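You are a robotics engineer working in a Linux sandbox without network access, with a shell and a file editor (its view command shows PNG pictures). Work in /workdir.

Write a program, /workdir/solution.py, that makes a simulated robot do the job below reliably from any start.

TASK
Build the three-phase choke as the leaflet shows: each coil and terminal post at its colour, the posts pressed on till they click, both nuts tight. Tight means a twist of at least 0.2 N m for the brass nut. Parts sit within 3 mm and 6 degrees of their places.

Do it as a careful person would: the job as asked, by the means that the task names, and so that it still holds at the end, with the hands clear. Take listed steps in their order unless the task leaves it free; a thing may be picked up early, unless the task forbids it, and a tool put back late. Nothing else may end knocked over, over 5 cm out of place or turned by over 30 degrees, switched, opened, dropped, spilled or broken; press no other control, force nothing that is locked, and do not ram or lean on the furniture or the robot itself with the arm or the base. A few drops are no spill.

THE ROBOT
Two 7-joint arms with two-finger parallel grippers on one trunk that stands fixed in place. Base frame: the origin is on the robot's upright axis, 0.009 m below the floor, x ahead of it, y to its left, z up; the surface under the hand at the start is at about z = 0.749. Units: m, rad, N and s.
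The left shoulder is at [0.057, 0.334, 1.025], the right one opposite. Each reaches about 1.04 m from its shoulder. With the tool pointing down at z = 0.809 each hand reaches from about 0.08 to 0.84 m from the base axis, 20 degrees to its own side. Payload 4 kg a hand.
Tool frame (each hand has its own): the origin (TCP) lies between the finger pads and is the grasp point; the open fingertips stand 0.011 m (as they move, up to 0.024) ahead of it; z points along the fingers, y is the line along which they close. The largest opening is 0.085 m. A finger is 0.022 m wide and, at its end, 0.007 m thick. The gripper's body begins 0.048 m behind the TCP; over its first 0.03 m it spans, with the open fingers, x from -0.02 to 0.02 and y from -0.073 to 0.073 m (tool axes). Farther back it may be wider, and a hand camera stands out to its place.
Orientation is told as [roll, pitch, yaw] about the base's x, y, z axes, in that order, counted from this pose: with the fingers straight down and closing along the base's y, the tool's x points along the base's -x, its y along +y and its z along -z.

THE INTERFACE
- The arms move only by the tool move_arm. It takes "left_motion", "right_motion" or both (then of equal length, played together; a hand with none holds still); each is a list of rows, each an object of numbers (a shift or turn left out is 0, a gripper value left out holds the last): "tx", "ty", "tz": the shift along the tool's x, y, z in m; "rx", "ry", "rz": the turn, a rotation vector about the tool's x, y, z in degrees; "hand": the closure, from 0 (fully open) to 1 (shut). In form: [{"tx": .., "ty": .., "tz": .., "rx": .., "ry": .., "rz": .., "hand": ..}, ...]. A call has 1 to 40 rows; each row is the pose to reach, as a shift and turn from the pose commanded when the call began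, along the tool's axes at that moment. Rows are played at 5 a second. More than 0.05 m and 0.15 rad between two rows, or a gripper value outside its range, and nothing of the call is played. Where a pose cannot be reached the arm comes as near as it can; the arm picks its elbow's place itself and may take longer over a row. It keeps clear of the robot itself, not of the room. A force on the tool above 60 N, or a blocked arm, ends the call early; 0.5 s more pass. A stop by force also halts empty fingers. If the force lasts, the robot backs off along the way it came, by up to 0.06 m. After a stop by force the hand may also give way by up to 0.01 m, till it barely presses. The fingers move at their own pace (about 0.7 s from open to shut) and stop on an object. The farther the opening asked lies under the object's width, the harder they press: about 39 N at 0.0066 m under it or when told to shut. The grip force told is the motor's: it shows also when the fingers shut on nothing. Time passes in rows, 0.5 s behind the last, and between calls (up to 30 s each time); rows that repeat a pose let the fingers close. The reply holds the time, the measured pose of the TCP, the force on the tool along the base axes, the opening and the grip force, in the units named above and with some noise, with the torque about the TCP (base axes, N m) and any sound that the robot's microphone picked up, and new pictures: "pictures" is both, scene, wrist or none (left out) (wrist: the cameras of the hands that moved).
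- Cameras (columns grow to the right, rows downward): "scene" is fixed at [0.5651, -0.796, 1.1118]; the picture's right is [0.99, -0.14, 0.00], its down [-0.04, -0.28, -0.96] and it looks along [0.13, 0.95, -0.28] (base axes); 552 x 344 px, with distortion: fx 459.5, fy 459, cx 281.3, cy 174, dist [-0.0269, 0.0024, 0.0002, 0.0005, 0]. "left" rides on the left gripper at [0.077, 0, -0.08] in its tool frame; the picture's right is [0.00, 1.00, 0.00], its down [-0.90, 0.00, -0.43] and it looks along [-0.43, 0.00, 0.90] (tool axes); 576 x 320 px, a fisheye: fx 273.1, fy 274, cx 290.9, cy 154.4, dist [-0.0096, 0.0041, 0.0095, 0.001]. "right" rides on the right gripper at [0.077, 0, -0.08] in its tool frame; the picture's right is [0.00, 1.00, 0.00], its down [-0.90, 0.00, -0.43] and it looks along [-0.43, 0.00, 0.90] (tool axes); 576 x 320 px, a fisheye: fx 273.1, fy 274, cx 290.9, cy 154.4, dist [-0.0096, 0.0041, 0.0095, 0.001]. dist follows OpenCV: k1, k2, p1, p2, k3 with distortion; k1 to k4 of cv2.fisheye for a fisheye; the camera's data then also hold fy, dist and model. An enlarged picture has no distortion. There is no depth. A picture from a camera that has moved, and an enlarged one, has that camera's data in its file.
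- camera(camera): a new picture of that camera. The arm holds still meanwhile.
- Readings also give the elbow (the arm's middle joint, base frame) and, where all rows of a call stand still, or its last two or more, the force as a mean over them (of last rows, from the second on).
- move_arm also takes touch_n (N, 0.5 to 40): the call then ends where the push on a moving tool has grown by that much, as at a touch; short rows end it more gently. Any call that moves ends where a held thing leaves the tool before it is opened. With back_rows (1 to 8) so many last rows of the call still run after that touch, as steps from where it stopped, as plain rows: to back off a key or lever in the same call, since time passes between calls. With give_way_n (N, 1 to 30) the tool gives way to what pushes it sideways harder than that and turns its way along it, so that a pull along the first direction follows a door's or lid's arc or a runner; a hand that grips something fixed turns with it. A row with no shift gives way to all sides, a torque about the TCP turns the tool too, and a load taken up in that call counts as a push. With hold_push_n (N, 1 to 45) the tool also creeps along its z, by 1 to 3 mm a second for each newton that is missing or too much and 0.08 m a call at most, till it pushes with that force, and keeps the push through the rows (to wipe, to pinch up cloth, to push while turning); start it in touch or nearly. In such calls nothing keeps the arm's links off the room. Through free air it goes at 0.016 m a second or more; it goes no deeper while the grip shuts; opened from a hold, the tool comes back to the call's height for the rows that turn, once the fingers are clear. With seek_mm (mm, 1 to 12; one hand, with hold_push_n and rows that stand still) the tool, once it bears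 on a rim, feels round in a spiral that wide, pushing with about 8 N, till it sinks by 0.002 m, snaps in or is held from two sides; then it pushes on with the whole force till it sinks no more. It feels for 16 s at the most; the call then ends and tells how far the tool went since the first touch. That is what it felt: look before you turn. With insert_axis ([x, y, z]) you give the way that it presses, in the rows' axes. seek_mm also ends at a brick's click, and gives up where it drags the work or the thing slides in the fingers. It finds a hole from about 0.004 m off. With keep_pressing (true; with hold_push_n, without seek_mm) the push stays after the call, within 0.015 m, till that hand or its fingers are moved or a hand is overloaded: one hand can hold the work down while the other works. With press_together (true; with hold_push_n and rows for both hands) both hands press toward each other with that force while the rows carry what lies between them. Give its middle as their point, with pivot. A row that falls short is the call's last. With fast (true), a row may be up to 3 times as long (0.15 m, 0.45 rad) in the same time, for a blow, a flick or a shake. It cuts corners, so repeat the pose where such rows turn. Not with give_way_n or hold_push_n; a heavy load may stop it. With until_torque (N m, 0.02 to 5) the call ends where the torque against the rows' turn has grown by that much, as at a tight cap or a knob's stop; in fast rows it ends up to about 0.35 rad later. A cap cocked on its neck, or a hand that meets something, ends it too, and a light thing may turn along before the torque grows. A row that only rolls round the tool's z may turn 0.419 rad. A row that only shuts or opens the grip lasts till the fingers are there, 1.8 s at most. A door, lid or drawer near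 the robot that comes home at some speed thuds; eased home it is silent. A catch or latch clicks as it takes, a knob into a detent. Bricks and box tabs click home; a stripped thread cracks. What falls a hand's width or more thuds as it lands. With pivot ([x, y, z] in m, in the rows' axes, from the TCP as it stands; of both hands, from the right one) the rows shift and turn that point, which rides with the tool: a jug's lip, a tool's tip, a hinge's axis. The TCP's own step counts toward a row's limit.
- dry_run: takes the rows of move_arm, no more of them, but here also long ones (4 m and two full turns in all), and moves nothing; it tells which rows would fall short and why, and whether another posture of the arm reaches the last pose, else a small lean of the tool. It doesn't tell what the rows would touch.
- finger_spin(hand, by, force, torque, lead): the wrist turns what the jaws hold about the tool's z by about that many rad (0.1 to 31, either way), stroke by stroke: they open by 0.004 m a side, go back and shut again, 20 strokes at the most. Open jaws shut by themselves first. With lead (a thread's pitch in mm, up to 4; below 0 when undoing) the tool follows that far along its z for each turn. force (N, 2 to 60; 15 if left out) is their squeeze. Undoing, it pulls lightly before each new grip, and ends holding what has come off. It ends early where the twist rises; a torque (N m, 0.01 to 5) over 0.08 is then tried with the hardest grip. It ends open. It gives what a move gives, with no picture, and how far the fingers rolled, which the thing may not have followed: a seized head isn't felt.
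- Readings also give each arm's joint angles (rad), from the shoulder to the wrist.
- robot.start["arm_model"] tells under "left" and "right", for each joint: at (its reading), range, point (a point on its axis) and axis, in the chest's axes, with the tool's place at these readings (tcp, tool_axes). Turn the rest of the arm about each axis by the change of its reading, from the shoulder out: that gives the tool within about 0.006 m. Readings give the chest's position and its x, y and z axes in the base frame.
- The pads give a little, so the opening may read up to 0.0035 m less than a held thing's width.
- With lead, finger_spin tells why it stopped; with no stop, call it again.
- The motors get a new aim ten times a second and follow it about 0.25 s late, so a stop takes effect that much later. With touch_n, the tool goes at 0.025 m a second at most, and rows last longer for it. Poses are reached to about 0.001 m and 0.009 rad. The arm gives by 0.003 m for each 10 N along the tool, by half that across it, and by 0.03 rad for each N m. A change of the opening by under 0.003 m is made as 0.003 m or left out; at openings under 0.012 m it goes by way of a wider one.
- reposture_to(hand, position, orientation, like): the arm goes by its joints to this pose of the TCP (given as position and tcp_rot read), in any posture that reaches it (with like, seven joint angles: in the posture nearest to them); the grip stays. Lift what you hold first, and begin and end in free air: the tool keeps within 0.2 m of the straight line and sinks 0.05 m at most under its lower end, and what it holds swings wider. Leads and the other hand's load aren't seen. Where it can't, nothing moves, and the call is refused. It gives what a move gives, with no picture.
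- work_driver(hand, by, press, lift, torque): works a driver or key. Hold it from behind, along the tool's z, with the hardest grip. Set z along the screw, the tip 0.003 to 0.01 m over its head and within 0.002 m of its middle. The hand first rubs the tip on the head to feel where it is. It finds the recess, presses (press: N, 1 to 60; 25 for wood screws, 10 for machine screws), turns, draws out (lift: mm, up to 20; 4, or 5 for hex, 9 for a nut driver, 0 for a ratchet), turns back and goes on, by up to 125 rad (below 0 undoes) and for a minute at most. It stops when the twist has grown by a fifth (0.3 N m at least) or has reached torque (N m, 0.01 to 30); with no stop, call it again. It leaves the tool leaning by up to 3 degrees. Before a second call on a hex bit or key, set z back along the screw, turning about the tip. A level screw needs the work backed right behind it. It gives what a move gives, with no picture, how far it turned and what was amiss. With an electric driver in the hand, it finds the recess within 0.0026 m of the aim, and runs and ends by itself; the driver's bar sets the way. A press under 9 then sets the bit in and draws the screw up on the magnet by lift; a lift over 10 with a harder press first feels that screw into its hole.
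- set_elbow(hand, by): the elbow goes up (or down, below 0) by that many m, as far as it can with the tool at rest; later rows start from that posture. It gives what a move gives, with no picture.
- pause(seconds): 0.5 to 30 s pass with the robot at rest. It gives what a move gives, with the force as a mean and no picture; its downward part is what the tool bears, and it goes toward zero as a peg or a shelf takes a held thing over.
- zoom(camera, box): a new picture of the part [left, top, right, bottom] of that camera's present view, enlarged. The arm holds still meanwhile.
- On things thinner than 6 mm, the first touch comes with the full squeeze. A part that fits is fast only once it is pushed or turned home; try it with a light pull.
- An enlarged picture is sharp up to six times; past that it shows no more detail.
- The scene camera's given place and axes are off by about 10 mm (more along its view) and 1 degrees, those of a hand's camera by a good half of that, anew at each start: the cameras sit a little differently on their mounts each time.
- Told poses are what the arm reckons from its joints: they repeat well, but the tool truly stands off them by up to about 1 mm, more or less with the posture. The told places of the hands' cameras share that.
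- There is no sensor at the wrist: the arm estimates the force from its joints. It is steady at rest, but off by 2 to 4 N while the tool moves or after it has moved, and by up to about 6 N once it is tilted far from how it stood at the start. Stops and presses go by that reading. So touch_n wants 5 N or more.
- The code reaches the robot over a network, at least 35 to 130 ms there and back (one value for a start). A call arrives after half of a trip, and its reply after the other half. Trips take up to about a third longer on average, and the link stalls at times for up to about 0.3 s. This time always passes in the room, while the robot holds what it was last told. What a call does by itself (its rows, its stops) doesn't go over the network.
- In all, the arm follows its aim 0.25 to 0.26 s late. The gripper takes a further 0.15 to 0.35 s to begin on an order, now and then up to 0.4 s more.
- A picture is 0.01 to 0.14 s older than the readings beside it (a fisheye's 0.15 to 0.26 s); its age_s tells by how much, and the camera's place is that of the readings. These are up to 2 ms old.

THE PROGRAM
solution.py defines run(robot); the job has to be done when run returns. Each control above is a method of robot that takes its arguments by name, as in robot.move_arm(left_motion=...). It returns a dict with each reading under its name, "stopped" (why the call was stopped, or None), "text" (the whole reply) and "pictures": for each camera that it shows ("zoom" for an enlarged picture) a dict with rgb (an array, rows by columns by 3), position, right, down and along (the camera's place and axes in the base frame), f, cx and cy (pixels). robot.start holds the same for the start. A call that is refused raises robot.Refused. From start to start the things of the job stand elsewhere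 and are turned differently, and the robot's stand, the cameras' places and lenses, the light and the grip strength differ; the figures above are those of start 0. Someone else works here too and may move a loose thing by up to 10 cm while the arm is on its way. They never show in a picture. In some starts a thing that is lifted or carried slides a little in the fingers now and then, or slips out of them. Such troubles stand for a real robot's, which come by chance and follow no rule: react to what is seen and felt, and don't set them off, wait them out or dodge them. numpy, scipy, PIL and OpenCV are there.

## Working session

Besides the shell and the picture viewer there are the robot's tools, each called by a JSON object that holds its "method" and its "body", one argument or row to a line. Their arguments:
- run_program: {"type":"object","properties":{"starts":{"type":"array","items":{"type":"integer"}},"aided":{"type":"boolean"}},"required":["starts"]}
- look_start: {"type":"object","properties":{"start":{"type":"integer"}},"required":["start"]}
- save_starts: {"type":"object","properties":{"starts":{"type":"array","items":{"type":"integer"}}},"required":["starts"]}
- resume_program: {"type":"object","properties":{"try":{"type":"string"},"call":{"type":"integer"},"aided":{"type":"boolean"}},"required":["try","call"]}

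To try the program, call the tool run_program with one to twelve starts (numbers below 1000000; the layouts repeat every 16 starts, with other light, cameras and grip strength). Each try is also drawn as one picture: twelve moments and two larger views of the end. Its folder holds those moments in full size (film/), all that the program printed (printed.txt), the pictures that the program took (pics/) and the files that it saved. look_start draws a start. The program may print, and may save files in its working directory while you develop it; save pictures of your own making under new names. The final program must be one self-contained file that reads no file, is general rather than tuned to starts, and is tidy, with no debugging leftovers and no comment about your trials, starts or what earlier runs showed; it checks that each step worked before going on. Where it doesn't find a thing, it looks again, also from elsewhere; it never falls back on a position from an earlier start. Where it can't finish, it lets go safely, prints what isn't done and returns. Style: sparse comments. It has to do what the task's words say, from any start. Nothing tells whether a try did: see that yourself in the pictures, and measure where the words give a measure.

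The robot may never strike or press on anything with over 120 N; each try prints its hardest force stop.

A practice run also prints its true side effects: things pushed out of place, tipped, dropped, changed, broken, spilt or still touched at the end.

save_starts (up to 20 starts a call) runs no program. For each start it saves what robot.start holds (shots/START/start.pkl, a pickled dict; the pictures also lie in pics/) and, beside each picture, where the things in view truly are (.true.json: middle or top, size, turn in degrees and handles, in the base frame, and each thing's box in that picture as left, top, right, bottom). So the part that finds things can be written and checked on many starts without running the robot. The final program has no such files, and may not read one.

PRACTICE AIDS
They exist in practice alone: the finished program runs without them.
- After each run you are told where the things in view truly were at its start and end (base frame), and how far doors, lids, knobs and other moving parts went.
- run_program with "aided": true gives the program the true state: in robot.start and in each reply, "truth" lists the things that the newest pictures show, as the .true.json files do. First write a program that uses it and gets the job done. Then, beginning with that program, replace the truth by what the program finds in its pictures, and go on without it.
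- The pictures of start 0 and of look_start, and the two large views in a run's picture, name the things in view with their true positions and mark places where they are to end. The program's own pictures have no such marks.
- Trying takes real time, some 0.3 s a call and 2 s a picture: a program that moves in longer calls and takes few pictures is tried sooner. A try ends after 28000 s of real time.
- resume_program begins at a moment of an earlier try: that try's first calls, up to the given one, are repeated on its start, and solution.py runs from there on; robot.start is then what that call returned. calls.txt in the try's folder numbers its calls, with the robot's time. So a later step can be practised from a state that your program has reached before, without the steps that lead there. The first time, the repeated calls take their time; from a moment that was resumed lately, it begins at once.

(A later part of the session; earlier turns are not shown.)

```bash
cd /workdir && cat dev/arm.py
```

```text
from vision import *

# ---------------------------------------------------------------- the arms

DOWNWARD = np.diag([-1.0, 1.0, -1.0])
UPPER_ARM, FOREARM, WRIST_TO_TCP = 0.4208, 0.3144, 0.3095
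LONGEST_REACH, SHOULDER_TORQUE = 0.727, 35.0
WIDEST = 0.085
USUAL_POSTURE = [-0.5, 0.45, -0.9, 1.5, 0.35, 1.35, 2.6]


class Trouble(Exception):
    """The job cannot go on."""


class Mishap(Trouble):
    """A step went wrong in a way that may be mended."""


def tool_pose(position, heading=0.0, lean=0.0):
    """Fingers down and leaning ahead by lean; at heading 0 they close along y, with the camera on the robot's side."""
    return pose(position, Rotation.from_euler("yz", (-lean, heading)).as_matrix() @ DOWNWARD)


def closure(width):
    return float(np.interp(width, (0, 0.0171, 0.0428, 0.065, WIDEST), (1, 0.8, 0.5, 0.24, 0)))


class Arm:
    def __init__(self, robot, name):
        self.robot, self.name = robot, name
        self.side = 1 if name == "left" else -1
        start = robot.start
        self.shoulder = np.add(start["chest position"], start["arm_model"][name]["point"][1])
        self.shoulder[:2] = np.add(start["chest position"], start["arm_model"][name]["point"][0])[:2]
        self.heard, self.barred = [], []
        self.read(start)
        self.lens = start["pictures"][name]
        self.told_mount = self.mount = inverse(self.tool) @ self.told_camera(self.lens)
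        self.aim, self.doubt = self.tool, np.diag([0.002 ** 2] * 3 + [0.01 ** 2] * 3)

    @staticmethod
    def told_camera(picture):
        axes = np.c_[picture["right"], picture["down"], picture["along"]]
        return pose(picture["position"], Rotation.from_matrix(axes).as_matrix())

    def read(self, reply):
        self.reply = reply
        self.tool = pose(reply[self.name + "_position"],
                         Rotation.from_euler("xyz", reply[self.name + "_tcp_rot"]).as_matrix() @ DOWNWARD)
        self.width = float(reply[self.name + "_grip_width"])
        self.force = np.array(reply[self.name + "_force"], float)
        self.joints = np.array(reply[self.name + "_joint angles"], float)
        self.heard += re.findall("[a-z]+", str(reply.get("heard") or ""))

    def lose_aim(self):
        self.aim, self.doubt = self.tool, np.diag([0.004 ** 2] * 3 + [0.015 ** 2] * 3)

    def trim_aim(self):
        """In free air the reading scatters round the commanded pose: filter it into the estimate of that pose."""
        gain = self.doubt @ np.linalg.inv(self.doubt + np.diag([0.00035 ** 2] * 3 + [0.005 ** 2] * 3))
        step = gain @ np.r_[self.tool[:3, 3] - self.aim[:3, 3], turn_of(self.tool @ inverse(self.aim))]
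        self.aim = pose(self.aim[:3, 3] + step[:3], pose(turn=step[3:])[:3, :3] @ self.aim[:3, :3])
        self.doubt = self.doubt - gain @ self.doubt + np.diag([0.00006 ** 2] * 3 + [0.0003 ** 2] * 3)

    def play(self, frames, width=None, **options):
        """Go through these tool poses, one a row. Gives why the arm stopped early, or None."""
        for first in range(0, len(frames), 40):
            batch, rows = frames[first:first + 40], []
            for frame in batch:
                step = inverse(self.aim) @ frame
                values = np.round(np.r_[step[:3, 3], np.degrees(turn_of(step))], 6).tolist()
                rows.append(dict(zip(("tx", "ty", "tz", "rx", "ry", "rz"), values)))
                if width is not None:
                    rows[-1]["hand"] = closure(width)
            self.read(self.robot.move_arm(**{self.name + "_motion": rows}, **options))
            stop = self.reply["stopped"] or ("out of reach" if "out of reach" in self.reply["text"] else None)
            way = batch[-1][:3, 3] - self.aim[:3, 3]
            carry = np.eye(6)
            carry[:3, 3:] = np.cross(way, np.eye(3))
            self.doubt = carry @ self.doubt @ carry.T
            if "hold_push_n" in options or "give_way_n" in options or (stop and "row's line" not in stop):
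                self.lose_aim()
            elif stop:
                self.aim = shifted(self.aim, unit(way) * (unit(way) @ (self.tool - self.aim)[:3, 3]))
                self.doubt[:3, :3] += 0.0006 ** 2 * np.outer(unit(way), unit(way))
            else:
                self.aim = batch[-1]
            if stop:
                return stop
        return None

    def heading(self, frame):
        """A pose's turn about the upright, counted within the wrist's range, and the lean that remains."""
        turn = frame[:3, :3] @ DOWNWARD
        middle = 2.1 * self.side
        heading = middle + wrap(np.arctan2(turn[1, 0] - turn[0, 1], turn[0, 0] + turn[1, 1]) - middle)
        return heading, turn_of(pose(turn=turn) @ flat(0, 0, 0, -heading))

    def between(self, start, end, step=0.03):
        (heading_a, lean_a), (heading_b, lean_b) = self.heading(start), self.heading(end)
        way = (end - start)[:3, 3]
        turn = np.hypot(heading_b - heading_a, length(lean_b - lean_a))
        count = max(1, int(np.ceil(max(length(way) / step, turn / 0.115) - 1e-6)))
        return [pose(start[:3, 3] + share * way, lean_a + share * (lean_b - lean_a))
                @ tool_pose((0, 0, 0), heading_a + share * (heading_b - heading_a))
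                for share in np.arange(1, count + 1) / count]

    def glide(self, frames, width=None):
        """Move through free air and come to rest."""
        stop = self.play(frames + frames[-1:], width)
        if stop == "out of reach":
            self.barred.append(frames[-1])
        if stop:
            raise Mishap(f"the {self.name} arm stopped: {stop}")
        self.trim_aim()

    def go(self, frame, width=None, step=0.03):
        self.glide(self.between(self.aim, frame, step), width)

    def shift(self, way, step=0.01):
        self.go(shifted(self.aim, way), None, step)

    def settle(self, frame, point=(0, 0, 0)):
        """Take this pose as truly as the arm can, above all at one point of the tool frame."""
        self.go(frame, None, 0.012)
        for _ in range(3):
            error = turn_of(frame @ inverse(self.tool))
            note("    settle", np.round(error * 1e3, 1), np.round((frame - self.tool)[:3, 3] * 1e3, 2))  #dbg
            if length(error) < 0.0045:
                break
            self.go(pose(frame[:3, 3], pose(turn=error)[:3, :3] @ self.aim[:3, :3]))
        self.shift(place(frame, point) - self.aim[:3, 3] - self.tool[:3, :3] @ point)

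    def feel(self, *legs, force=7.0):
        """Shift the tool along legs (way, step) until it touches something. Gives whether it did."""
        frames = [self.aim]
        for way, step in legs:
            frames += self.between(frames[-1], shifted(frames[-1], way), step)
        stop = self.play(frames[1:] + frames[-1:], touch_n=force)
        if stop and "force" not in stop:
            raise Mishap(f"the {self.name} arm stopped: {stop}")
        return stop is not None

    def sink(self, height, careful=0.0, force=7.0):
        """Feel down to this height of the tool, slowly over the first careful metres and the last few mm."""
        depth = self.aim[2, 3] - height
        first = min(careful, depth)
        middle = max(depth - first - 0.008, 0)
        legs = ((first, 0.0012), (middle, 0.004), (depth - first - middle, 0.0012))
        return self.feel(*((-UP * way, step) for way, step in legs if way > 0), force=force)

    def press(self, most):
        """Push down, harder and harder, until something snaps; then take the load off again."""
        start, zero, sounds = self.aim, self.force, len(self.heard)
        for _ in range(14):
            push = self.force - zero
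            if push[2] > most or "snap" in self.heard[sounds:]:
                break
            step = np.r_[push[:2] * 0.2 * MM, -np.clip(most + 2 - push[2], 2, 12) * 0.4 * MM]
            stop = self.play([shifted(self.aim, share * step) for share in (0.5, 1, 1)])
            note("    press", np.round((self.aim - start)[:3, 3] * 1e3, 1), np.round((self.tool - start)[:3, 3] * 1e3, 1), self.force - zero)  #dbg
            if stop:
                break
        for _ in range(3):
            push = self.force - zero
            goal = pose(self.tool[:3, 3], start[:3, :3]) if push[2] > 12 else shifted(self.aim, push * 0.3 * MM)
            self.play(self.between(self.aim, goal, 0.003) + [goal])
            note("    ease", np.round((self.aim - start)[:3, 3] * 1e3, 1), np.round((self.tool - start)[:3, 3] * 1e3, 1), self.force - zero)  #dbg
            if length(self.force - zero) < 6:
                break

    def spin(self, angle, pitch, torque, force):
        """Screw what lies between the fingers. Gives how far they rolled, and whether the twist stopped them."""
        lead = float(np.copysign(pitch, angle))
        reply = self.robot.finger_spin(hand=self.name, by=float(angle), lead=lead, torque=torque, force=force)
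        self.read(reply)
        self.lose_aim()
        return float(reply.get("fingers rolled", 0)), bool(re.search("twist|too hard", reply["stopped"] or ""))

    def untwist(self):
        """Roll the wrist back from the end of its range."""
        roll = self.side * (np.clip(self.joints[6], -2, 2) - self.joints[6])
        if roll:
            self.glide([self.aim @ flat(0, 0, 0, share * roll) for share in np.arange(1, 10) / 9])

    def set_width(self, width):
        self.play([self.aim] * 3, width)

    def pulled_in(self, frame):
        """This pose, drawn level towards the shoulder until the arm is long enough."""
        span = self.span(frame)
        excess = length(span[:2]) - np.sqrt(max(LONGEST_REACH ** 2 - span[2] ** 2, 0.01))
        return shifted(frame, np.r_[-max(excess, 0) * unit(span[:2]), 0])

    def eased(self, frame):
        """A pose near this one that the arm can pass through: drawn in, and less leaned or turned if need be."""
        heading, lean = self.heading(frame)
        inward = np.sign(1.5 * self.side - heading)
        poses = (self.pulled_in(pose(frame[:3, 3], share * lean) @ tool_pose((0, 0, 0), heading + inward * turn))
                 for turn, share in product((0, 0.2, 0.4), (1, 0.75, 0.5, 0.25, 0)))
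        return next((spot for spot in poses if self.strain(spot) < np.inf), self.pulled_in(frame))

    def span(self, frame):
        return frame[:3, 3] - WRIST_TO_TCP * frame[:3, 2] - self.shoulder

    def strain(self, frame, weight=0.0):
        """0 for an easy pose, growing towards the joints' limits and where it has failed before, infinite beyond them."""
        span = self.span(frame)
        reach = length(span)
        torque = 29.5 * length(span[:2]) + (10.5 + weight) * length(frame[:2, 3] - self.shoulder[:2])
        if not 0.27 < reach <= LONGEST_REACH + 1e-6 or torque > SHOULDER_TORQUE:
            return np.inf
        line, outward = unit(span), unit(np.cross(UP, span))
        along = (UPPER_ARM ** 2 - FOREARM ** 2 + reach ** 2) / (2 * reach)
        bow = np.cos(0.35) * np.cross(line, outward) + np.sin(0.35) * self.side * outward
        elbow = along * line + np.sqrt(UPPER_ARM ** 2 - along ** 2) * bow
        forearm = unit(span - elbow)
        hinge = unit(np.cross(forearm, frame[:3, 2]))
        twist = np.arccos(np.clip(hinge @ unit(np.cross(elbow, span)), -1, 1))
        bend = np.arccos(np.clip(forearm @ frame[:3, 2], -1, 1))
        roll = wrap(np.pi + self.side * np.arctan2(hinge @ frame[:3, 0], hinge @ frame[:3, 1]) - 1) + 1
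        if not (0.25 < bend < 2.0 and twist < 2.0 and -1.5 < roll < 3.2):
            return np.inf
        failures = sum(length((frame - other)[:2, 3]) < 0.012 and length((frame - other)[:3, :3]) < 0.25 for other in self.barred)
        excesses = reach - 0.69, torque - SHOULDER_TORQUE + 1.5, 0.5 - bend, roll - 2.8, twist - 1.2
        return float(np.maximum(excesses, 0) @ (15, 0.6, 2, 2, 1) + failures)

    def is_wound(self):
        """Whether the upper arm has tipped over backwards or the elbow has swung in."""
        note("  posture", self.name, np.round(self.joints, 1), np.zeros(3))  #dbg
        return not (self.joints[1] > 0.1 and -2.4 < self.joints[2] < 0.3)

    def unwind(self):
        """Take the usual posture, elbow up and out, with the hand high in front of the shoulder."""
        note("unwind", self.name)  #dbg
        with suppress(self.robot.Refused):
            self.read(self.robot.reposture_to(hand=self.name, position=(self.shoulder + (0.43, 0, 0.03)).tolist(),
                                              orientation=[0, 0, 0], like=USUAL_POSTURE))
            self.lose_aim()

    def vantage(self, point, distance, aside=0.0):
        """The most upright pose from which the camera sees a point from this distance, clear of the fingers."""
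        way = point - self.shoulder
        for lean in np.arange(0, 1.0, 0.05):
            frame = tool_pose((0, 0, 0), np.arctan2(way[1], way[0]) * 0.5, lean) @ flat(0, 0, 0, -self.side * aside)
            frame[:3, 3] = point - place(frame @ self.mount, (0, -0.17 * distance, distance))
            if self.strain(frame) < 0.6:
                break
        return self.pulled_in(frame)

    def look(self, points):
        """An enlarged picture that takes in these points of the base frame."""
        seen = place(inverse(self.tool @ self.mount), points)
        angle = np.arctan2(np.linalg.norm(seen[:, :2], axis=1), seen[:, 2])
        pixels = unit(seen[:, :2]) * angle[:, None] * self.lens["f"] + (self.lens["cx"], self.lens["cy"])
        size = np.array(self.lens["rgb"].shape[1::-1])
        low, high = np.clip(pixels.min(0), 0, size), np.clip(pixels.max(0), 0, size)
        half = max((high - low).max() / 2, 24)
        middle = np.clip((low + high) / 2, 24, size - 24)
        box = np.r_[np.maximum(middle - half, 0), np.minimum(middle + half, size)]
        picture = self.robot.zoom(camera=self.name, box=[int(edge) for edge in box])["pictures"]["zoom"]
        return View(picture, self.told_camera(picture) @ inverse(self.told_mount), self.mount, self.width)

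    def calibrate(self):
        """Find how the camera truly sits on the hand. Gives whether the fingers were clearly seen."""
        self.mount, views = self.told_mount, []
        for width, spots in ((WIDEST, (-0.043, 0.043)), (0.03, (0,))):
            self.play([self.aim] * 4, width)
            for y in spots:
                views.append(self.look(place(self.tool, lattice((0.022, 0.022, 0), 0.022) * (1, 1.4, 1) + (0, y, -0.002))))
        score, self.mount = fit_mount(views)
        note("calibrated", round(score, 2), mm(inverse(self.told_mount) @ self.mount))  #dbg
        return score > 0.65
```

```bash
cd /workdir && sed -n 1,290p dev/hands.py
```

```text
from world import *

# ---------------------------------------------------------------- handling parts

RAKE_WIDTH = 0.06
SURVEY_SPOTS, OUTER_SPOTS = ((0.5, 0.24), (0.78, 0.24), (0.79, 0), (0.52, 0)), ((0.33, 0.1), (0.35, 0.38), (0.65, 0.47))
Plan = namedtuple("Plan", "cost arm width opening hold start goal")


def cheapest(options):
    return min(options, key=lambda option: option[0], default=(np.inf, None))


class Handler:
    """Finds, picks, carries and sets down parts, with one arm at work at a time."""

    def __init__(self, robot):
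        self.robot, self.bench = robot, Bench()
        self.arms = [Arm(robot, "left"), Arm(robot, "right")]
        self.arm, self.load, self.held, self.held_width = self.arms[0], None, None, 0.0

    @staticmethod
    def rest_pose(arm):
        return tool_pose((0.33, arm.side * 0.42, 1.05), arm.side * 0.1)

    def unwind(self):
        with suppress(Mishap):
            self.lift(max(self.bench.table + 0.3 - self.arm.tool[2, 3], 0))
        self.arm.unwind()

    def park(self):
        if self.arm.is_wound():
            self.unwind()
        self.travel(self.rest_pose(self.arm))

    def use(self, arm):
        if arm is not self.arm:
            self.park()
            self.arm = arm

    def bulk(self, width=None):
        """Points all over the hand and its load, in the tool frame."""
        points = hand_points(max(width or 0, self.arm.width))
        return np.vstack([points, place(self.held, self.load.kind.shape.skin)]) if self.load else points

    def travel(self, target, width=None):
        """Go to a pose, over all that stands on the table."""
        arm, points = self.arm, self.bulk(width)
        narrow, wide = (self.bench.relief(margin, self.load) for margin in (0.003, 0.018))
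        line = path = [arm.aim] + arm.between(arm.aim, target, 0.02)
        heights = np.array([frame[2, 3] for frame in line])
        for _ in range(2):
            needs = []
            for frame in path:
                spots = place(frame, points)
                away = min(length((frame - end)[:2, 3]) for end in (arm.aim, target))
                rise = (narrow if away < 0.03 else wide).rise(spots) + (0.005 if away < 0.03 else 0.015)
                needs.append(frame[2, 3] + max(rise, self.bench.table + min(away, 0.065) - spots[:, 2].min()))
            heights = np.maximum(heights, maximum_filter1d(needs, 3))
            heights = np.minimum(np.maximum.accumulate(heights), np.maximum.accumulate(heights[::-1])[::-1])
            path = [arm.eased(shifted(frame, UP * (height - frame[2, 3]))) for frame, height in zip(line, heights)]
        corners = [arm.aim] + path[:1] + path + path[-1:] + [arm.pulled_in(target)]
        arm.glide([frame for a, b in zip(corners, corners[1:]) for frame in arm.between(a, b, 0.025)], width)

    # ------------------------------------------------------------ looking

    def face(self, spot, distance, aside=0.0):
        """Bring the camera to where it sees a spot, or as near to there as the arm gets."""
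        with suppress(Mishap):
            self.travel(self.arm.vantage(spot, distance, aside), WIDEST)

    def overview(self, arm, spot, reach, aside=0.0):
        self.use(arm)
        spot = np.r_[spot[:2], self.bench.table]
        self.face(spot, 2.25 * reach, aside)
        return arm.look(spot + reach * np.array([(1, 0, 0), (-1, 0, 0), (0, 1, 0), (0, -1, 0)]))

    def overviews(self, spots, aside):
        return [self.overview(arm, (x, arm.side * y), 0.19, aside) for arm in self.arms for x, y in spots]

    def close_up(self, points, margin=0.012):
        return self.arm.look(np.vstack([points + margin * way for way in np.r_[np.eye(3), -np.eye(3)]]))

    def sight_of(self, shape, frame, *ignored):
        """A new close-up of a shape at about this pose."""
        view = self.close_up(place(frame, shape.skin))
        load = [(self.load.kind.shape, view.tool @ self.held)] if self.load else []
        return Sight(view, shape, None, self.bench.around(frame, self.load, *ignored) + load)

    def lookout(self, tool, shape, frame, *ignored):
        """A pose near this one from which the camera sees a shape past the hand and its load."""
        arm, relief, bulk = self.arm, self.bench.relief(0.006, self.load), self.bulk()
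        points = place(frame, shape.points[::len(shape.points) // 120 + 1])
        others = self.bench.around(frame, self.load, *ignored)
        options = [(0.01, tool)]
        for shift in lattice((0.09, 0.09, 0.036), 0.018) + UP * 0.036:
            spot = shifted(tool, shift)
            if arm.strain(spot, self.load.kind.weight) < np.inf and relief.rise(place(spot, bulk)) < -0.005:
                camera = spot @ arm.mount
                seen = place(inverse(camera), points)
                clear = (np.abs(seen[:, :2]) < seen[:, 2:] * (1.0, 0.5)).all(1)
                for other, at in others + [(hand_shape(round(arm.width, 3)), spot), (self.load.kind.shape, spot @ self.held)]:
                    back = inverse(at)
                    clear &= ~other.hides(place(back, camera[:3, 3]), place(back, points), 0.002)
                options.append((clear.mean(), spot))
        most = max(share for share, _ in options)
        share, spot = max(options, key=lambda option: option[0] / most - 3 * length((option[1] - tool)[:3, 3]))
        note("  lookout", np.round((spot - tool)[:3, 3] * 1e3), round(share, 2))  #dbg
        return spot

    @staticmethod
    def fit_knurl(sight, frame, spread):
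        """A nut's pose, made exact by its teeth."""
        if abs(frame[2, 2]) < 0.98:
            return frame
        sight.shape = KNURL
        fits = [refine([sight], frame @ flat(0, 0, 0, turn), (*spread[:5], 0.2), None, (0.9, 0.6, 0.5, 0.3))
                for turn in np.arange(4) * np.pi / 48]
        fit = max(fits, key=lambda fit: quality([sight], fit))
        note("    knurl", round(quality([sight], fit), 2), mm(inverse(frame) @ fit))  #dbg
        return fit @ flat(0, 0, 0, yaw_of(inverse(fit) @ frame)) if quality([sight], fit) > 0.6 else frame

    def locate(self, part, least=0.5):
        """Fit a part anew near where it was. Gives its pose as seen, or None if it is not there."""
        bench, kind = self.bench, part.kind
        sight = self.sight_of(SEATED_POST if kind is POST and part.built else kind.shape, part.frame, part)
        reach, spread = (0.01, 0.01, 0), bench.leeway(kind, part.frame)
        if kind is FOOT:
            spread = (0.02, 0.02, 0.001, 0.003, 0.003, 0.2)
        elif part.built:
            reach, spread = (0.005, 0.005, 0.008), (0.002, 0.002, 0.005, 0.01, 0.01, spread[5])
        frames = [turned(part.frame, turn) for turn in ((0,) if spread[5] < 0.01 else (0, -0.03, 0.03, -0.06, 0.06))]
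        if part.propped:
            frames, reach, spread = kind.wobbles(part.frame, 0.06), (0.006, 0.006, 0.01), ANY_WAY
        score, frame = best_fit([sight], frames, lattice(reach, 1.2 * MM), MM, spread, part.frame, 8 if part.propped else 3)
        if kind is FOOT:
            unmoved = refine([sight], part.frame, (0.0005, 0.0005, *spread[2:]), None, (1.5, 0.8, 0.5))
            frame = unmoved if quality([sight], unmoved) > score - 0.08 else frame
        note("  locate", part, round(score, 2), round(sight.exposure(frame), 2), "moved", mm(inverse(part.frame) @ frame), "at", mm(frame), "propped" * part.propped)  #dbg
        show(str(part), [sight], frame)  #dbg
        part.lost = score < least
        if part.lost:
            return None
        if kind is NUT:
            frame = self.fit_knurl(sight, frame, spread)
        level = turned(part.frame, turn_of(frame @ inverse(part.frame))[2])
        bench.put(part, frame if part.propped else pose(frame[:3, 3], level[:3, :3]), part.propped)
        seen = kind.looks == "coloured" and not part.built and tint([sight], frame, narrowest=10)
        if seen:
            for twin in bench.of(kind):
                if twin.colours == [colour_name(seen[0])] and not twin.built:
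                    twin.whereabouts, part.whereabouts = part.whereabouts, twin.whereabouts
        return frame

    def holds_load(self):
        return self.arm.width > self.held_width - 0.0045

    def locate_load(self):
        """Fit the held part's pose in the hand. Gives whether it has slid."""
        part, before, skin = self.load, self.held, self.load.kind.shape.skin
        if not self.holds_load():
            raise Mishap(f"the {part} has slipped out")
        view = self.close_up(place(self.arm.tool @ before, skin), 0.006)
        sights = [Sight(view, part.kind.shape, view.tool, self.bench.around(view.tool, part))]
        frames = [pose(turn=(0, tip, 0)) @ before for tip in np.arange(-6, 7) * 0.03]
        loose, firm = (0.004, 0.0004, 0.004, 0.006, 0.1, 0.006), (0.001, 0.0004, 0.0004, 0.005, 0.006, 0.006)
        score, held = best_fit(sights, frames, lattice((0.008, 0, 0.012), MM), 0.8 * MM, loose, before)
        steady = refine(sights, before, firm, before, (1.5, 0.8, 0.5))
        drift, slide = (np.abs(place(frame, skin) - place(before, skin)).max() for frame in (steady, held))
        slid = slide > 1.5 * MM and (drift > 2 * MM or score > quality(sights, steady) + 0.06)
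        held = held if slid else steady
        note("  in hand", part, round(score, 2), "moved", np.round((held - before)[:3, 3] * 1e3, 2), np.round(turn_of(held @ inverse(before)) * 1e3), "SLID" * bool(slid), self.arm.force)  #dbg
        show("held " + str(part), sights, held)  #dbg
        if quality(sights, held) < 0.4:
            raise Mishap(f"the {part} has shifted in the hand")
        self.held = self.fit_knurl(sights[0], held, firm) if part.kind is NUT else held
        return slid

    def confirm(self, part, found):
        """Take a closer look at what may be a lost part. Gives whether it is one of them."""
        kind, colour = part.kind, part.colours[0]
        found = [other for other in found if min(other.score, other.likeness(colour) + 0.07) > 0.5]
        note("  search", part, *(f"{other} {other.score:.2f} {mm(other.frame)}{' propped' * other.propped};" for other in found[:3]))  #dbg
        for other, aside in product(sorted(found, key=lambda other: -other.likeness(colour))[:3], (0, 2.0)):
            self.bench.put(part, other.frame @ flat(0, 0, 0, np.pi * (kind is BAR and other.colours != part.colours)), other.propped)
            self.face(part.centre(), 0.25, aside)
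            if self.locate(part, 0.5 if kind is FOOT else 0.6) is not None:
                return True
        return False

    def search(self, part):
        """Find a part that is no longer where it was: first round about, then on the whole table."""
        bench, kind, spot = self.bench, part.kind, part.centre()
        ignored = [other for other in bench.parts if other is part or (kind is FOOT and other.built)]
        part.built, part.lost = False, True
        arm = min(self.arms, key=lambda arm: -arm.side * spot[1] - 0.2 * (arm is self.arm))
        views = [self.overview(arm, spot, 0.17, aside) for aside in (2.4, 1.2, 0)]
        dump(part, bench, views)  #dbg
        found = bench.candidates(kind, views, spot, (0.15, 0.15), ignored, True)
        if kind is not FOOT and not any(other.likeness(part.colours[0]) > 0.82 for other in found):
            found = likeliest(found + bench.strays(kind, views, spot, ignored))
        if not (self.confirm(part, found) or any(
                self.confirm(part, bench.candidates(kind, self.overviews(SURVEY_SPOTS + OUTER_SPOTS, aside), *WHOLE_TABLE, ignored, True))
                for aside in (0, 1.5))):
            raise Trouble(f"the {part} is nowhere to be seen")

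    def find(self, part):
        if self.locate(part) is None:
            self.search(part)

    # ------------------------------------------------------------ planning

    def effort(self, arm, tool, opening, rise, reliefs, weight=0.0):
        """The cost of bringing the open hand down to a pose from this far above it. It stays out of the room behind the kit."""
        if tool[2, 2] > -0.6:
            return np.inf
        points = place(tool, hand_points(opening))
        rear = (points @ (1, 0, -0.45)).max() + 0.45 * self.bench.table
        if reliefs[0].rise(points) > -0.0005 or rear > max(self.bench.far_edge + 0.01, tool[0, 3] + 0.055):
            return np.inf
        way = tool[:3, 3] - arm.shoulder
        askew = abs(arm.heading(tool)[0] - np.arctan2(way[1], way[0]) - 0.3 * arm.side)
        return (max(arm.strain(tool, weight), arm.strain(shifted(tool, UP * rise), weight))
                + 3 * abs(tool[2, 1]) + 0.6 * (reliefs[1].rise(points) > 0) + 0.08 * askew ** 2)

    @staticmethod
    def headroom(part, frame, hold, opening):
        """How far above its grasp the open hand is clear of the part."""
        lowest = place(frame @ hold, hand_points(opening))[:, 2].min()
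        return 0.035 if part.kind is FOOT else place(frame, part.kind.shape.skin)[:, 2].max() + 0.01 - lowest

    def pickups(self, part, frame, upright=False, anyhow=False):
        """The ways to take hold of a part at this pose, as plans without a goal, the easiest first."""
        kind, bench, found = part.kind, self.bench, []
        table = min(bench.table, place(frame, kind.shape.skin)[:, 2].min())
        reliefs = [Relief(bench.solids(part), table, margin) for margin in (0.0015 if anyhow else 0.003, 0.009)]
        own = Relief([(kind.shape, frame)], table, 0 if anyhow else 0.003)
        for start in frame @ kind.symmetries:
            for grasp in chain(kind.grasps[:1] if upright else kind.grasps, kind.grasps_from_above(start) if anyhow else ()):
                tool = start @ grasp.frame
                if tool[2, 2] < -0.6 and own.rise(place(tool, hand_points(grasp.opening))) < -0.0005:
                    room = self.headroom(part, start, grasp.frame, grasp.opening)
                    for arm in self.arms:
                        cost = self.effort(arm, tool, grasp.opening, room, reliefs, kind.weight) + 0.1 * (arm is not self.arm)
                        found.append(Plan(grasp.cost + cost, arm, grasp.width, grasp.opening, grasp.frame, start, None))
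        return sorted((plan for plan in found if plan.cost < np.inf), key=lambda plan: plan.cost)

    def plan(self, part, pickups, goals, rise):
        """The best of these ways to take a part to any of the goals, or None."""
        bench, best, efforts = self.bench, None, {}
        reliefs = (bench.relief(0.003, part, *(other for other in bench.of(PACK) if part.kind is PACK and other.built)),
                   bench.relief(0.009, part))
        goals = np.array(goals)
        for pickup in takewhile(lambda pickup: not best or pickup.cost < best.cost, pickups):
            key = pickup.arm, pickup.hold.tobytes()
            if key not in efforts:
                efforts[key] = cheapest((self.effort(pickup.arm, goal @ pickup.hold, pickup.opening, rise, reliefs, part.kind.weight)
                                         + 5 * length(place(goal - goals[0], part.kind.centre)[:2]), goal)
                                        for goal in goals[(goals @ pickup.hold)[:, 2, 2] < -0.6])
            cost, goal = efforts[key]
            if pickup.cost + cost < (best.cost if best else np.inf):
                best = pickup._replace(cost=pickup.cost + cost, goal=goal)
        return best

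    def free_places(self, part, near, ways, kept_clear=()):
        """Poses on the bare table, within the spread of the kit, where a part has room; roomy and near ones first."""
        bench = self.bench
        spots = [spot for spot in sorted(lattice((0.3, 0.3, 0), 0.02)[:, :2], key=length) + near[:2]
                 if cv2.pointPolygonTest(bench.spread, tuple(spot), False) > 0]
        reserved = Relief([*bench.reserved, *kept_clear], bench.table, 0.02)
        for margin in (0.022, 0.008):
            relief = bench.relief(margin, part)
            for spot, way in product(spots, ways):
                frame = shifted(way, (*spot, bench.table))
                covered = bench.footprint(part.kind, frame)
                if relief.rise(covered) < 0 and reserved.rise(covered) < 0:
                    yield frame

    def relay(self, part, pickups, near, ways, useful=None):
        """A plan to put a part down on the table in one of these ways, at a useful place; or None."""
        variants = part.kind.symmetries + part.kind.brinks
        places = zip_longest(*(islice(self.free_places(part, near, [way]), 0, 160 // len(ways), 4) for way in ways if pickups))
        plans = (plan for frame in chain.from_iterable(places) if frame is not None
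                 and (plan := self.plan(part, pickups, frame @ variants, 0.04)) and (not useful or useful(frame)))
        return min(islice(plans, 1 + len(ways) // 4), key=lambda plan: plan.cost, default=None)

    def route(self, part, goals, rise, upright):
        """The first plan of the shortest way to a goal, or None; and whether that plan is the whole way."""
        kind, near = part.kind, goals[0][:3, 3] - (0.12, 0, 0)
        standing = [flat(0, 0, 0, yaw_of(goals[0]) + turn) for turn in ((0,) if kind.round else (0, 0.5, -0.5))]
```

```bash
cd /workdir && sed -n 291,560p dev/hands.py
```

```text
        lying = [flat(0, 0, 0, k * np.pi / 4) @ fall for k in range(8) for fall in kind.falls if fall[2, 2] > -0.5]
        fallen = part.propped or tilt_of(part.frame) > 1

        def direct(frame):
            return self.plan(part, self.pickups(part, frame, upright), goals, rise)

        def can_stand(frame):
            return self.relay(part, self.pickups(part, frame, anyhow=True), near, standing, direct)

        plan = tilt_of(part.frame) < 1 and direct(part.frame)
        if plan:
            return plan, True
        plan = not fallen and self.relay(part, self.pickups(part, part.frame), near, standing, direct) or can_stand(part.frame)
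        if fallen and not plan:
            pickups = self.pickups(part, part.frame, anyhow=True)
            plan = self.relay(part, pickups, near, standing + lying, can_stand)
            if part.propped and not plan:
                plan = self.relay(part, pickups, near, [kind.resting(part.frame[:3, :3])])
        return plan, False

    # ------------------------------------------------------------ picking and setting down

    def hover(self, part, plan):
        """Look at a part from just above its grasp. Gives whether it lies as planned."""
        self.use(plan.arm)
        part.frame, tool = plan.start, plan.start @ plan.hold
        self.travel(shifted(tool, UP * self.headroom(part, plan.start, plan.hold, plan.opening)), plan.opening)
        if self.locate(part) is None:
            self.arm.barred.append(tool)
            raise Mishap(f"the {part} is not where it was")
        return length((part.frame @ plan.hold - tool)[:3, 3]) < (plan.opening - plan.width) / 2 - 0.002 * part.propped

    def descend(self, part, plan):
        """Bring the open fingers down round a part. Gives whether they got there."""
        arm, tool = self.arm, part.frame @ plan.hold
        rise = UP * self.headroom(part, part.frame, plan.hold, plan.opening)
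        arm.settle(shifted(tool, rise), (0, 0, 0.01))
        if not arm.sink(tool[2, 3]):
            return True
        short = arm.tool[2, 3] - tool[2, 3]
        note("  touched", round(short * 1e3, 1))  #dbg
        arm.shift(UP * 0.002 if short < 0.003 else rise - UP * short)
        arm.barred += [tool] * bool(short > 0.003)
        return short < 0.003

    def grip(self, part, plan):
        """Gives whether the fingers now hold the part."""
        if not self.hover(part, plan):
            return False
        arm = self.arm
        if self.descend(part, plan):
            arm.set_width(max(plan.width - 0.012, 0))
            note("  grip", arm.width, arm.force, "off", mm(inverse(part.frame @ plan.hold) @ arm.tool))  #dbg
            if -0.0045 < arm.width - plan.width < 0.002:
                self.load, self.held, self.held_width = part, inverse(arm.tool) @ part.frame, plan.width
                self.held = pose((0, -(self.held @ plan.hold)[1, 3], 0)) @ self.held
                return True
            arm.set_width(plan.opening)
            arm.barred.append(arm.tool)
            self.back_off(part)
        return False

    def lift(self, height):
        self.arm.go(self.arm.pulled_in(shifted(self.arm.aim, UP * height)), None, 0.006)

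    def release(self):
        """Let go of the held part and draw the hand up clear of it."""
        arm, part = self.arm, self.load
        self.load = None
        self.bench.put(part, arm.tool @ self.held)
        arm.set_width(self.held_width + 0.01)
        if abs(arm.tool[2, 1]) > 0.5:
            arm.shift(-0.02 * arm.tool[:3, 2], 0.004)
        self.back_off(part)

    def back_off(self, part):
        self.lift(self.headroom(part, part.frame, inverse(part.frame) @ self.arm.tool, self.arm.width))

    def let_down(self):
        """Lower the held part onto whatever lies below and let go of it."""
        self.arm.sink(self.arm.tool[2, 3] + self.bench.table - place(self.arm.tool, self.bulk())[:, 2].min() - 0.004)
        self.release()

    def set_down(self, goal):
        """Put the held part on the table. Unless it comes to rest just as meant, it has to be looked for."""
        arm, part = self.arm, self.load
        self.travel(shifted(goal @ inverse(self.held), UP * 0.03))
        with suppress(Mishap):
            self.locate_load()
            arm.settle(shifted(goal @ inverse(self.held), UP * 0.01))
        tool = goal @ inverse(self.held)
        arm.sink(tool[2, 3] - 0.006)
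        note("  set down", mm(inverse(goal) @ arm.tool @ self.held), arm.force)  #dbg
        unsure = abs((arm.tool - tool)[2, 3]) > 0.004 or np.abs(goal[2, :3]).max() < 0.9995
        self.release()
        self.bench.put(part, goal)
        part.lost = unsure

    def plan_rake(self, part, goals, rise):
        """A plan to draw the yoke nearer with the fingertips behind it, to where it can be picked up; or None."""
        ahead = np.sign(part.frame[0, 1])
        edge = flat(0, ahead * 0.017, 0.02, ahead * QUARTER)
        tips = pose((-0.011, 0, 0.01 - tip_depth(RAKE_WIDTH)))
        relief, best = self.bench.relief(0.008, part), None
        for arm in self.arms:
            holds = (edge @ tool_pose((0, 0, 0), 0, lean) @ tips for lean in np.arange(0.3, 0.9, 0.05))
            hold = next((hold for hold in holds if arm.strain(shifted(part.frame @ hold, (0.006, 0, 0.022))) < np.inf), None)
            if hold is None:
                continue
            swept = np.vstack([hand_points(RAKE_WIDTH), place(inverse(hold), part.kind.shape.skin + 0.002 * UP)])
            for distance, turn, veer in product(np.arange(2, 18) * 0.015, (0, 0.25, -0.25, 0.5, -0.5), (0, 0.15, -0.15)):
                cost = 4 * distance + abs(turn) + abs(veer) + 2 * tilt_of(hold @ pose(turn=DOWNWARD))
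                goal = shifted(turned(part.frame, turn), turned(part.frame @ edge, turn / 2 + veer)[:3, 0] * -distance)
                if abs(turn) > distance / 0.15 or (best and cost > best.cost) or any(
                        relief.rise(place(frame, swept)) > 0 or arm.strain(frame) == np.inf
                        for frame in arm.between(goal @ hold, part.frame @ hold, 0.01) + [goal @ hold]):
                    continue
                onward = [self.plan(part, self.pickups(part, shifted(goal, (error, 0, 0))), goals, rise) for error in (-0.003, 0.007)]
                if all(onward) and (not best or cost + onward[1].cost < best.cost):
                    best = Plan(cost + onward[1].cost, arm, RAKE_WIDTH - 0.008, RAKE_WIDTH, hold, part.frame, goal)
        return best

    def shoves(self, part, way):
        """Plans to push a part along this way with the shut fingertips."""
        bench, centre, ahead = self.bench, part.centre(), unit(way)
        skin, reliefs = place(part.frame, part.kind.shape.skin), [bench.relief(0.002, part)] * 2
        skin = skin[np.abs((skin - centre) @ np.cross(ahead, UP)) < 0.008]
        rear = skin[skin @ ahead < (skin @ ahead).min() + 0.004]
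        spot = np.r_[(centre + ahead * ((skin - centre) @ ahead).min())[:2], rear[:, 2].max() - 0.001]
        for heading, lean in product(np.arange(8) * np.pi / 4 + np.arctan2(way[1], way[0]), (0, 0.3, -0.3, 0.6)):
            points = place(tool_pose((0, 0, 0), heading, lean), hand_points(0))
            tips = points[points[:, 2] < points[:, 2].min() + 0.012]
            offset = spot - tips.mean(0) * (1, 1, 0) - ahead * (((tips - tips.mean(0)) @ ahead).max() + 0.003) - UP * tips[:, 2].min()
            sink = min(-max(reliefs[0].rise(points + offset + share * way) for share in np.linspace(0, 1, 9)) - 0.0015, 0.011)
            tool = tool_pose(offset - UP * sink, heading, lean)
            for arm in self.arms if sink > 0 else ():
                cost = abs(lean) - 50 * sink + max(self.effort(arm, frame, 0, 0.03, reliefs) for frame in (tool, shifted(tool, way)))
                yield Plan(cost + 10 * length(way), arm, -0.008, 0, inverse(part.frame) @ tool, part.frame, shifted(part.frame, way))

    def plan_shove(self, part):
        """A plan to push a part that is hemmed in to where the fingers can get round it, or None."""
        kind, relief, plans = part.kind, self.bench.relief(0, part), []
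        skin = place(part.frame, kind.shape.skin)
        axis = min(part.frame[:3, [2, 0]].T, key=lambda axis: abs(axis[2])) * (1, 1, 0)
        for turn in np.arange(12) * np.pi / 6:
            for distance in np.arange(1, 9) * 0.012:
                way = place(flat(0, 0, 0, turn), unit(axis) * distance)
                if (relief.depths(skin + way) > 0.002).mean() > (relief.depths(skin) > 0.002).mean() + 0.04:
                    break
                plan = cheapest(self.shoves(part, way))
                if plan[0] == np.inf:
                    break
                choices = len(self.pickups(part, plan.goal, anyhow=True))
                plans += [plan._replace(cost=plan.cost + 8 / np.sqrt(choices))] if choices else []
                if choices > 100:
                    break
        return min(plans, key=lambda plan: plan.cost, default=None)

    def shove(self, part, plan):
        note("shove", part, plan.arm.name, round(plan.cost, 2), hl(plan.arm, part.frame @ plan.hold), np.round((plan.goal - part.frame)[:2, 3] * 1e3))  #dbg
        if self.hover(part, plan) and self.descend(part, plan):
            arm = self.arm
            if arm.play(arm.between(arm.aim, plan.goal @ plan.hold, 0.005), touch_n=15):
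                arm.lose_aim()
            part.frame = pose((*(arm.tool @ inverse(plan.hold))[:2, 3], part.frame[2, 3]), plan.goal[:3, :3])
            arm.shift(0.002 * unit((plan.start - plan.goal)[:3, 3]))
            self.back_off(part)
            self.locate(part, 0.65)

    def make_way(self, part, *aims):
        """Move aside a neighbour that keeps the hand from a part. Gives whether there was one."""
        loose = [other for other in self.bench.parts
                 if other is not part and other.kind in (COIL, POST, NUT, BAR, YOKE) and not (other.built or other.lost)]
        for other in sorted(loose, key=lambda other: length(other.centre() - part.centre()))[:4]:
            other.lost = True
            plan, _ = self.route(part, *aims)
            other.lost = False
            if plan and self.pickups(other, other.frame):
                hands = [(hand_shape(round(plan.opening, 3)), frame @ plan.hold) for frame in (plan.start, plan.goal)]
                self.move_aside(other, [*hands, (part.kind.shape, plan.goal), (other.kind.shape, other.frame)])
                return True
        return False

    def work_free(self, part, goals, rise, upright):
        """Do what brings a part within the hands' reach."""
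        standing = tilt_of(part.frame) < 0.3
        plan = part.kind is YOKE and standing and self.plan_rake(part, goals, rise)
        if not plan and self.make_way(part, goals, rise, upright):
            return
        plan = plan or not (standing and part.kind in self.bench.holders) and self.plan_shove(part)
        if not plan:
            raise Trouble(f"the {part} is out of reach")
        self.shove(part, plan)

    def fetch(self, part, goals, rise, upright=False):
        """Get a part into a hand that can take it to one of the goals. Gives that goal."""
        for _ in range(16):
            if part.lost:
                self.search(part)
            plan, direct = self.route(part, goals, rise, upright)
            if not plan:
                self.work_free(part, goals, rise, upright)
                continue
            note("plan", part, "direct" if direct else "relay " + mm(plan.goal), plan.arm.name, round(plan.cost, 2), hl(plan.arm, plan.start @ plan.hold), hl(plan.arm, plan.goal @ plan.hold))  #dbg
            if self.grip(part, plan):
                self.lift(0.025)
                if direct:
                    return plan.goal
                self.set_down(plan.goal)
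        raise Trouble(f"the {part} could not be picked up")

    def move_aside(self, part, kept_clear=()):
        ways = [flat(0, 0, 0, yaw_of(part.frame) + turn) for turn in (0, 0.25, -0.25)]
        places = list(islice(self.free_places(part, part.centre(), ways, kept_clear), 24))
        if places:
            note("move", part, mm(inverse(part.frame) @ places[0]))  #dbg
            self.set_down(self.fetch(part, places, 0.035))
            self.find(part)

    def slide(self, part, goal):
        """Take a part a short way just above the table, for it may be too heavy to lift at arm's length."""
        note("move", part, mm(inverse(part.frame) @ goal))  #dbg
        plan = self.plan(part, self.pickups(part, part.frame), [goal], 0.035)
        if not plan:
            raise Trouble(f"the {part} is out of reach")
        if not self.grip(part, plan):
            raise Mishap(f"the fingers have missed the {part}")
        self.lift(0.006)
        self.arm.go(shifted(goal @ inverse(self.held), UP * 0.006), None, 0.003)
        self.let_down()
        self.bench.put(part, goal)
        self.find(part)

    def recover(self):
        """After a mishap: get the hand clear and put down what it still holds."""
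        arm, part = self.arm, self.load
        arm.play([arm.aim] * 3)
        if part and part.kind is FOOT:
            before = part.frame
            self.let_down()
            self.bench.put(part, before)
            part.lost = True
        elif part:
            part.frame, part.built = arm.tool @ self.held, False
            if not self.holds_load():
                self.load, part.lost = None, True
        with suppress(Mishap):
            self.lift(max(self.bench.relief(0.002, part).rise(place(arm.tool, self.bulk())), 0) + 0.01)
        if arm.is_wound():
            self.unwind()
        if not self.load:
            return
        kind, reliefs = part.kind, (self.bench.relief(0.005, part),) * 2
        rest = max((way @ turn for way in [np.eye(4)] + kind.falls for turn in kind.symmetries),
                   key=lambda way: way[2, :3] @ part.frame[2, :3])
        for way in turned(rest, turn_of(part.frame @ inverse(rest))[2]), shifted(kind.resting(part.frame[:3, :3]), UP * 0.005):
            for goal in islice(self.free_places(part, part.centre() - (0.08, 0, 0), [way]), 200):
                if self.effort(arm, goal @ inverse(self.held), self.held_width + 0.012, 0.04, reliefs, kind.weight) < np.inf:
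                    return self.set_down(goal)
        raise Trouble(f"there is no room to put the {part} down")
```

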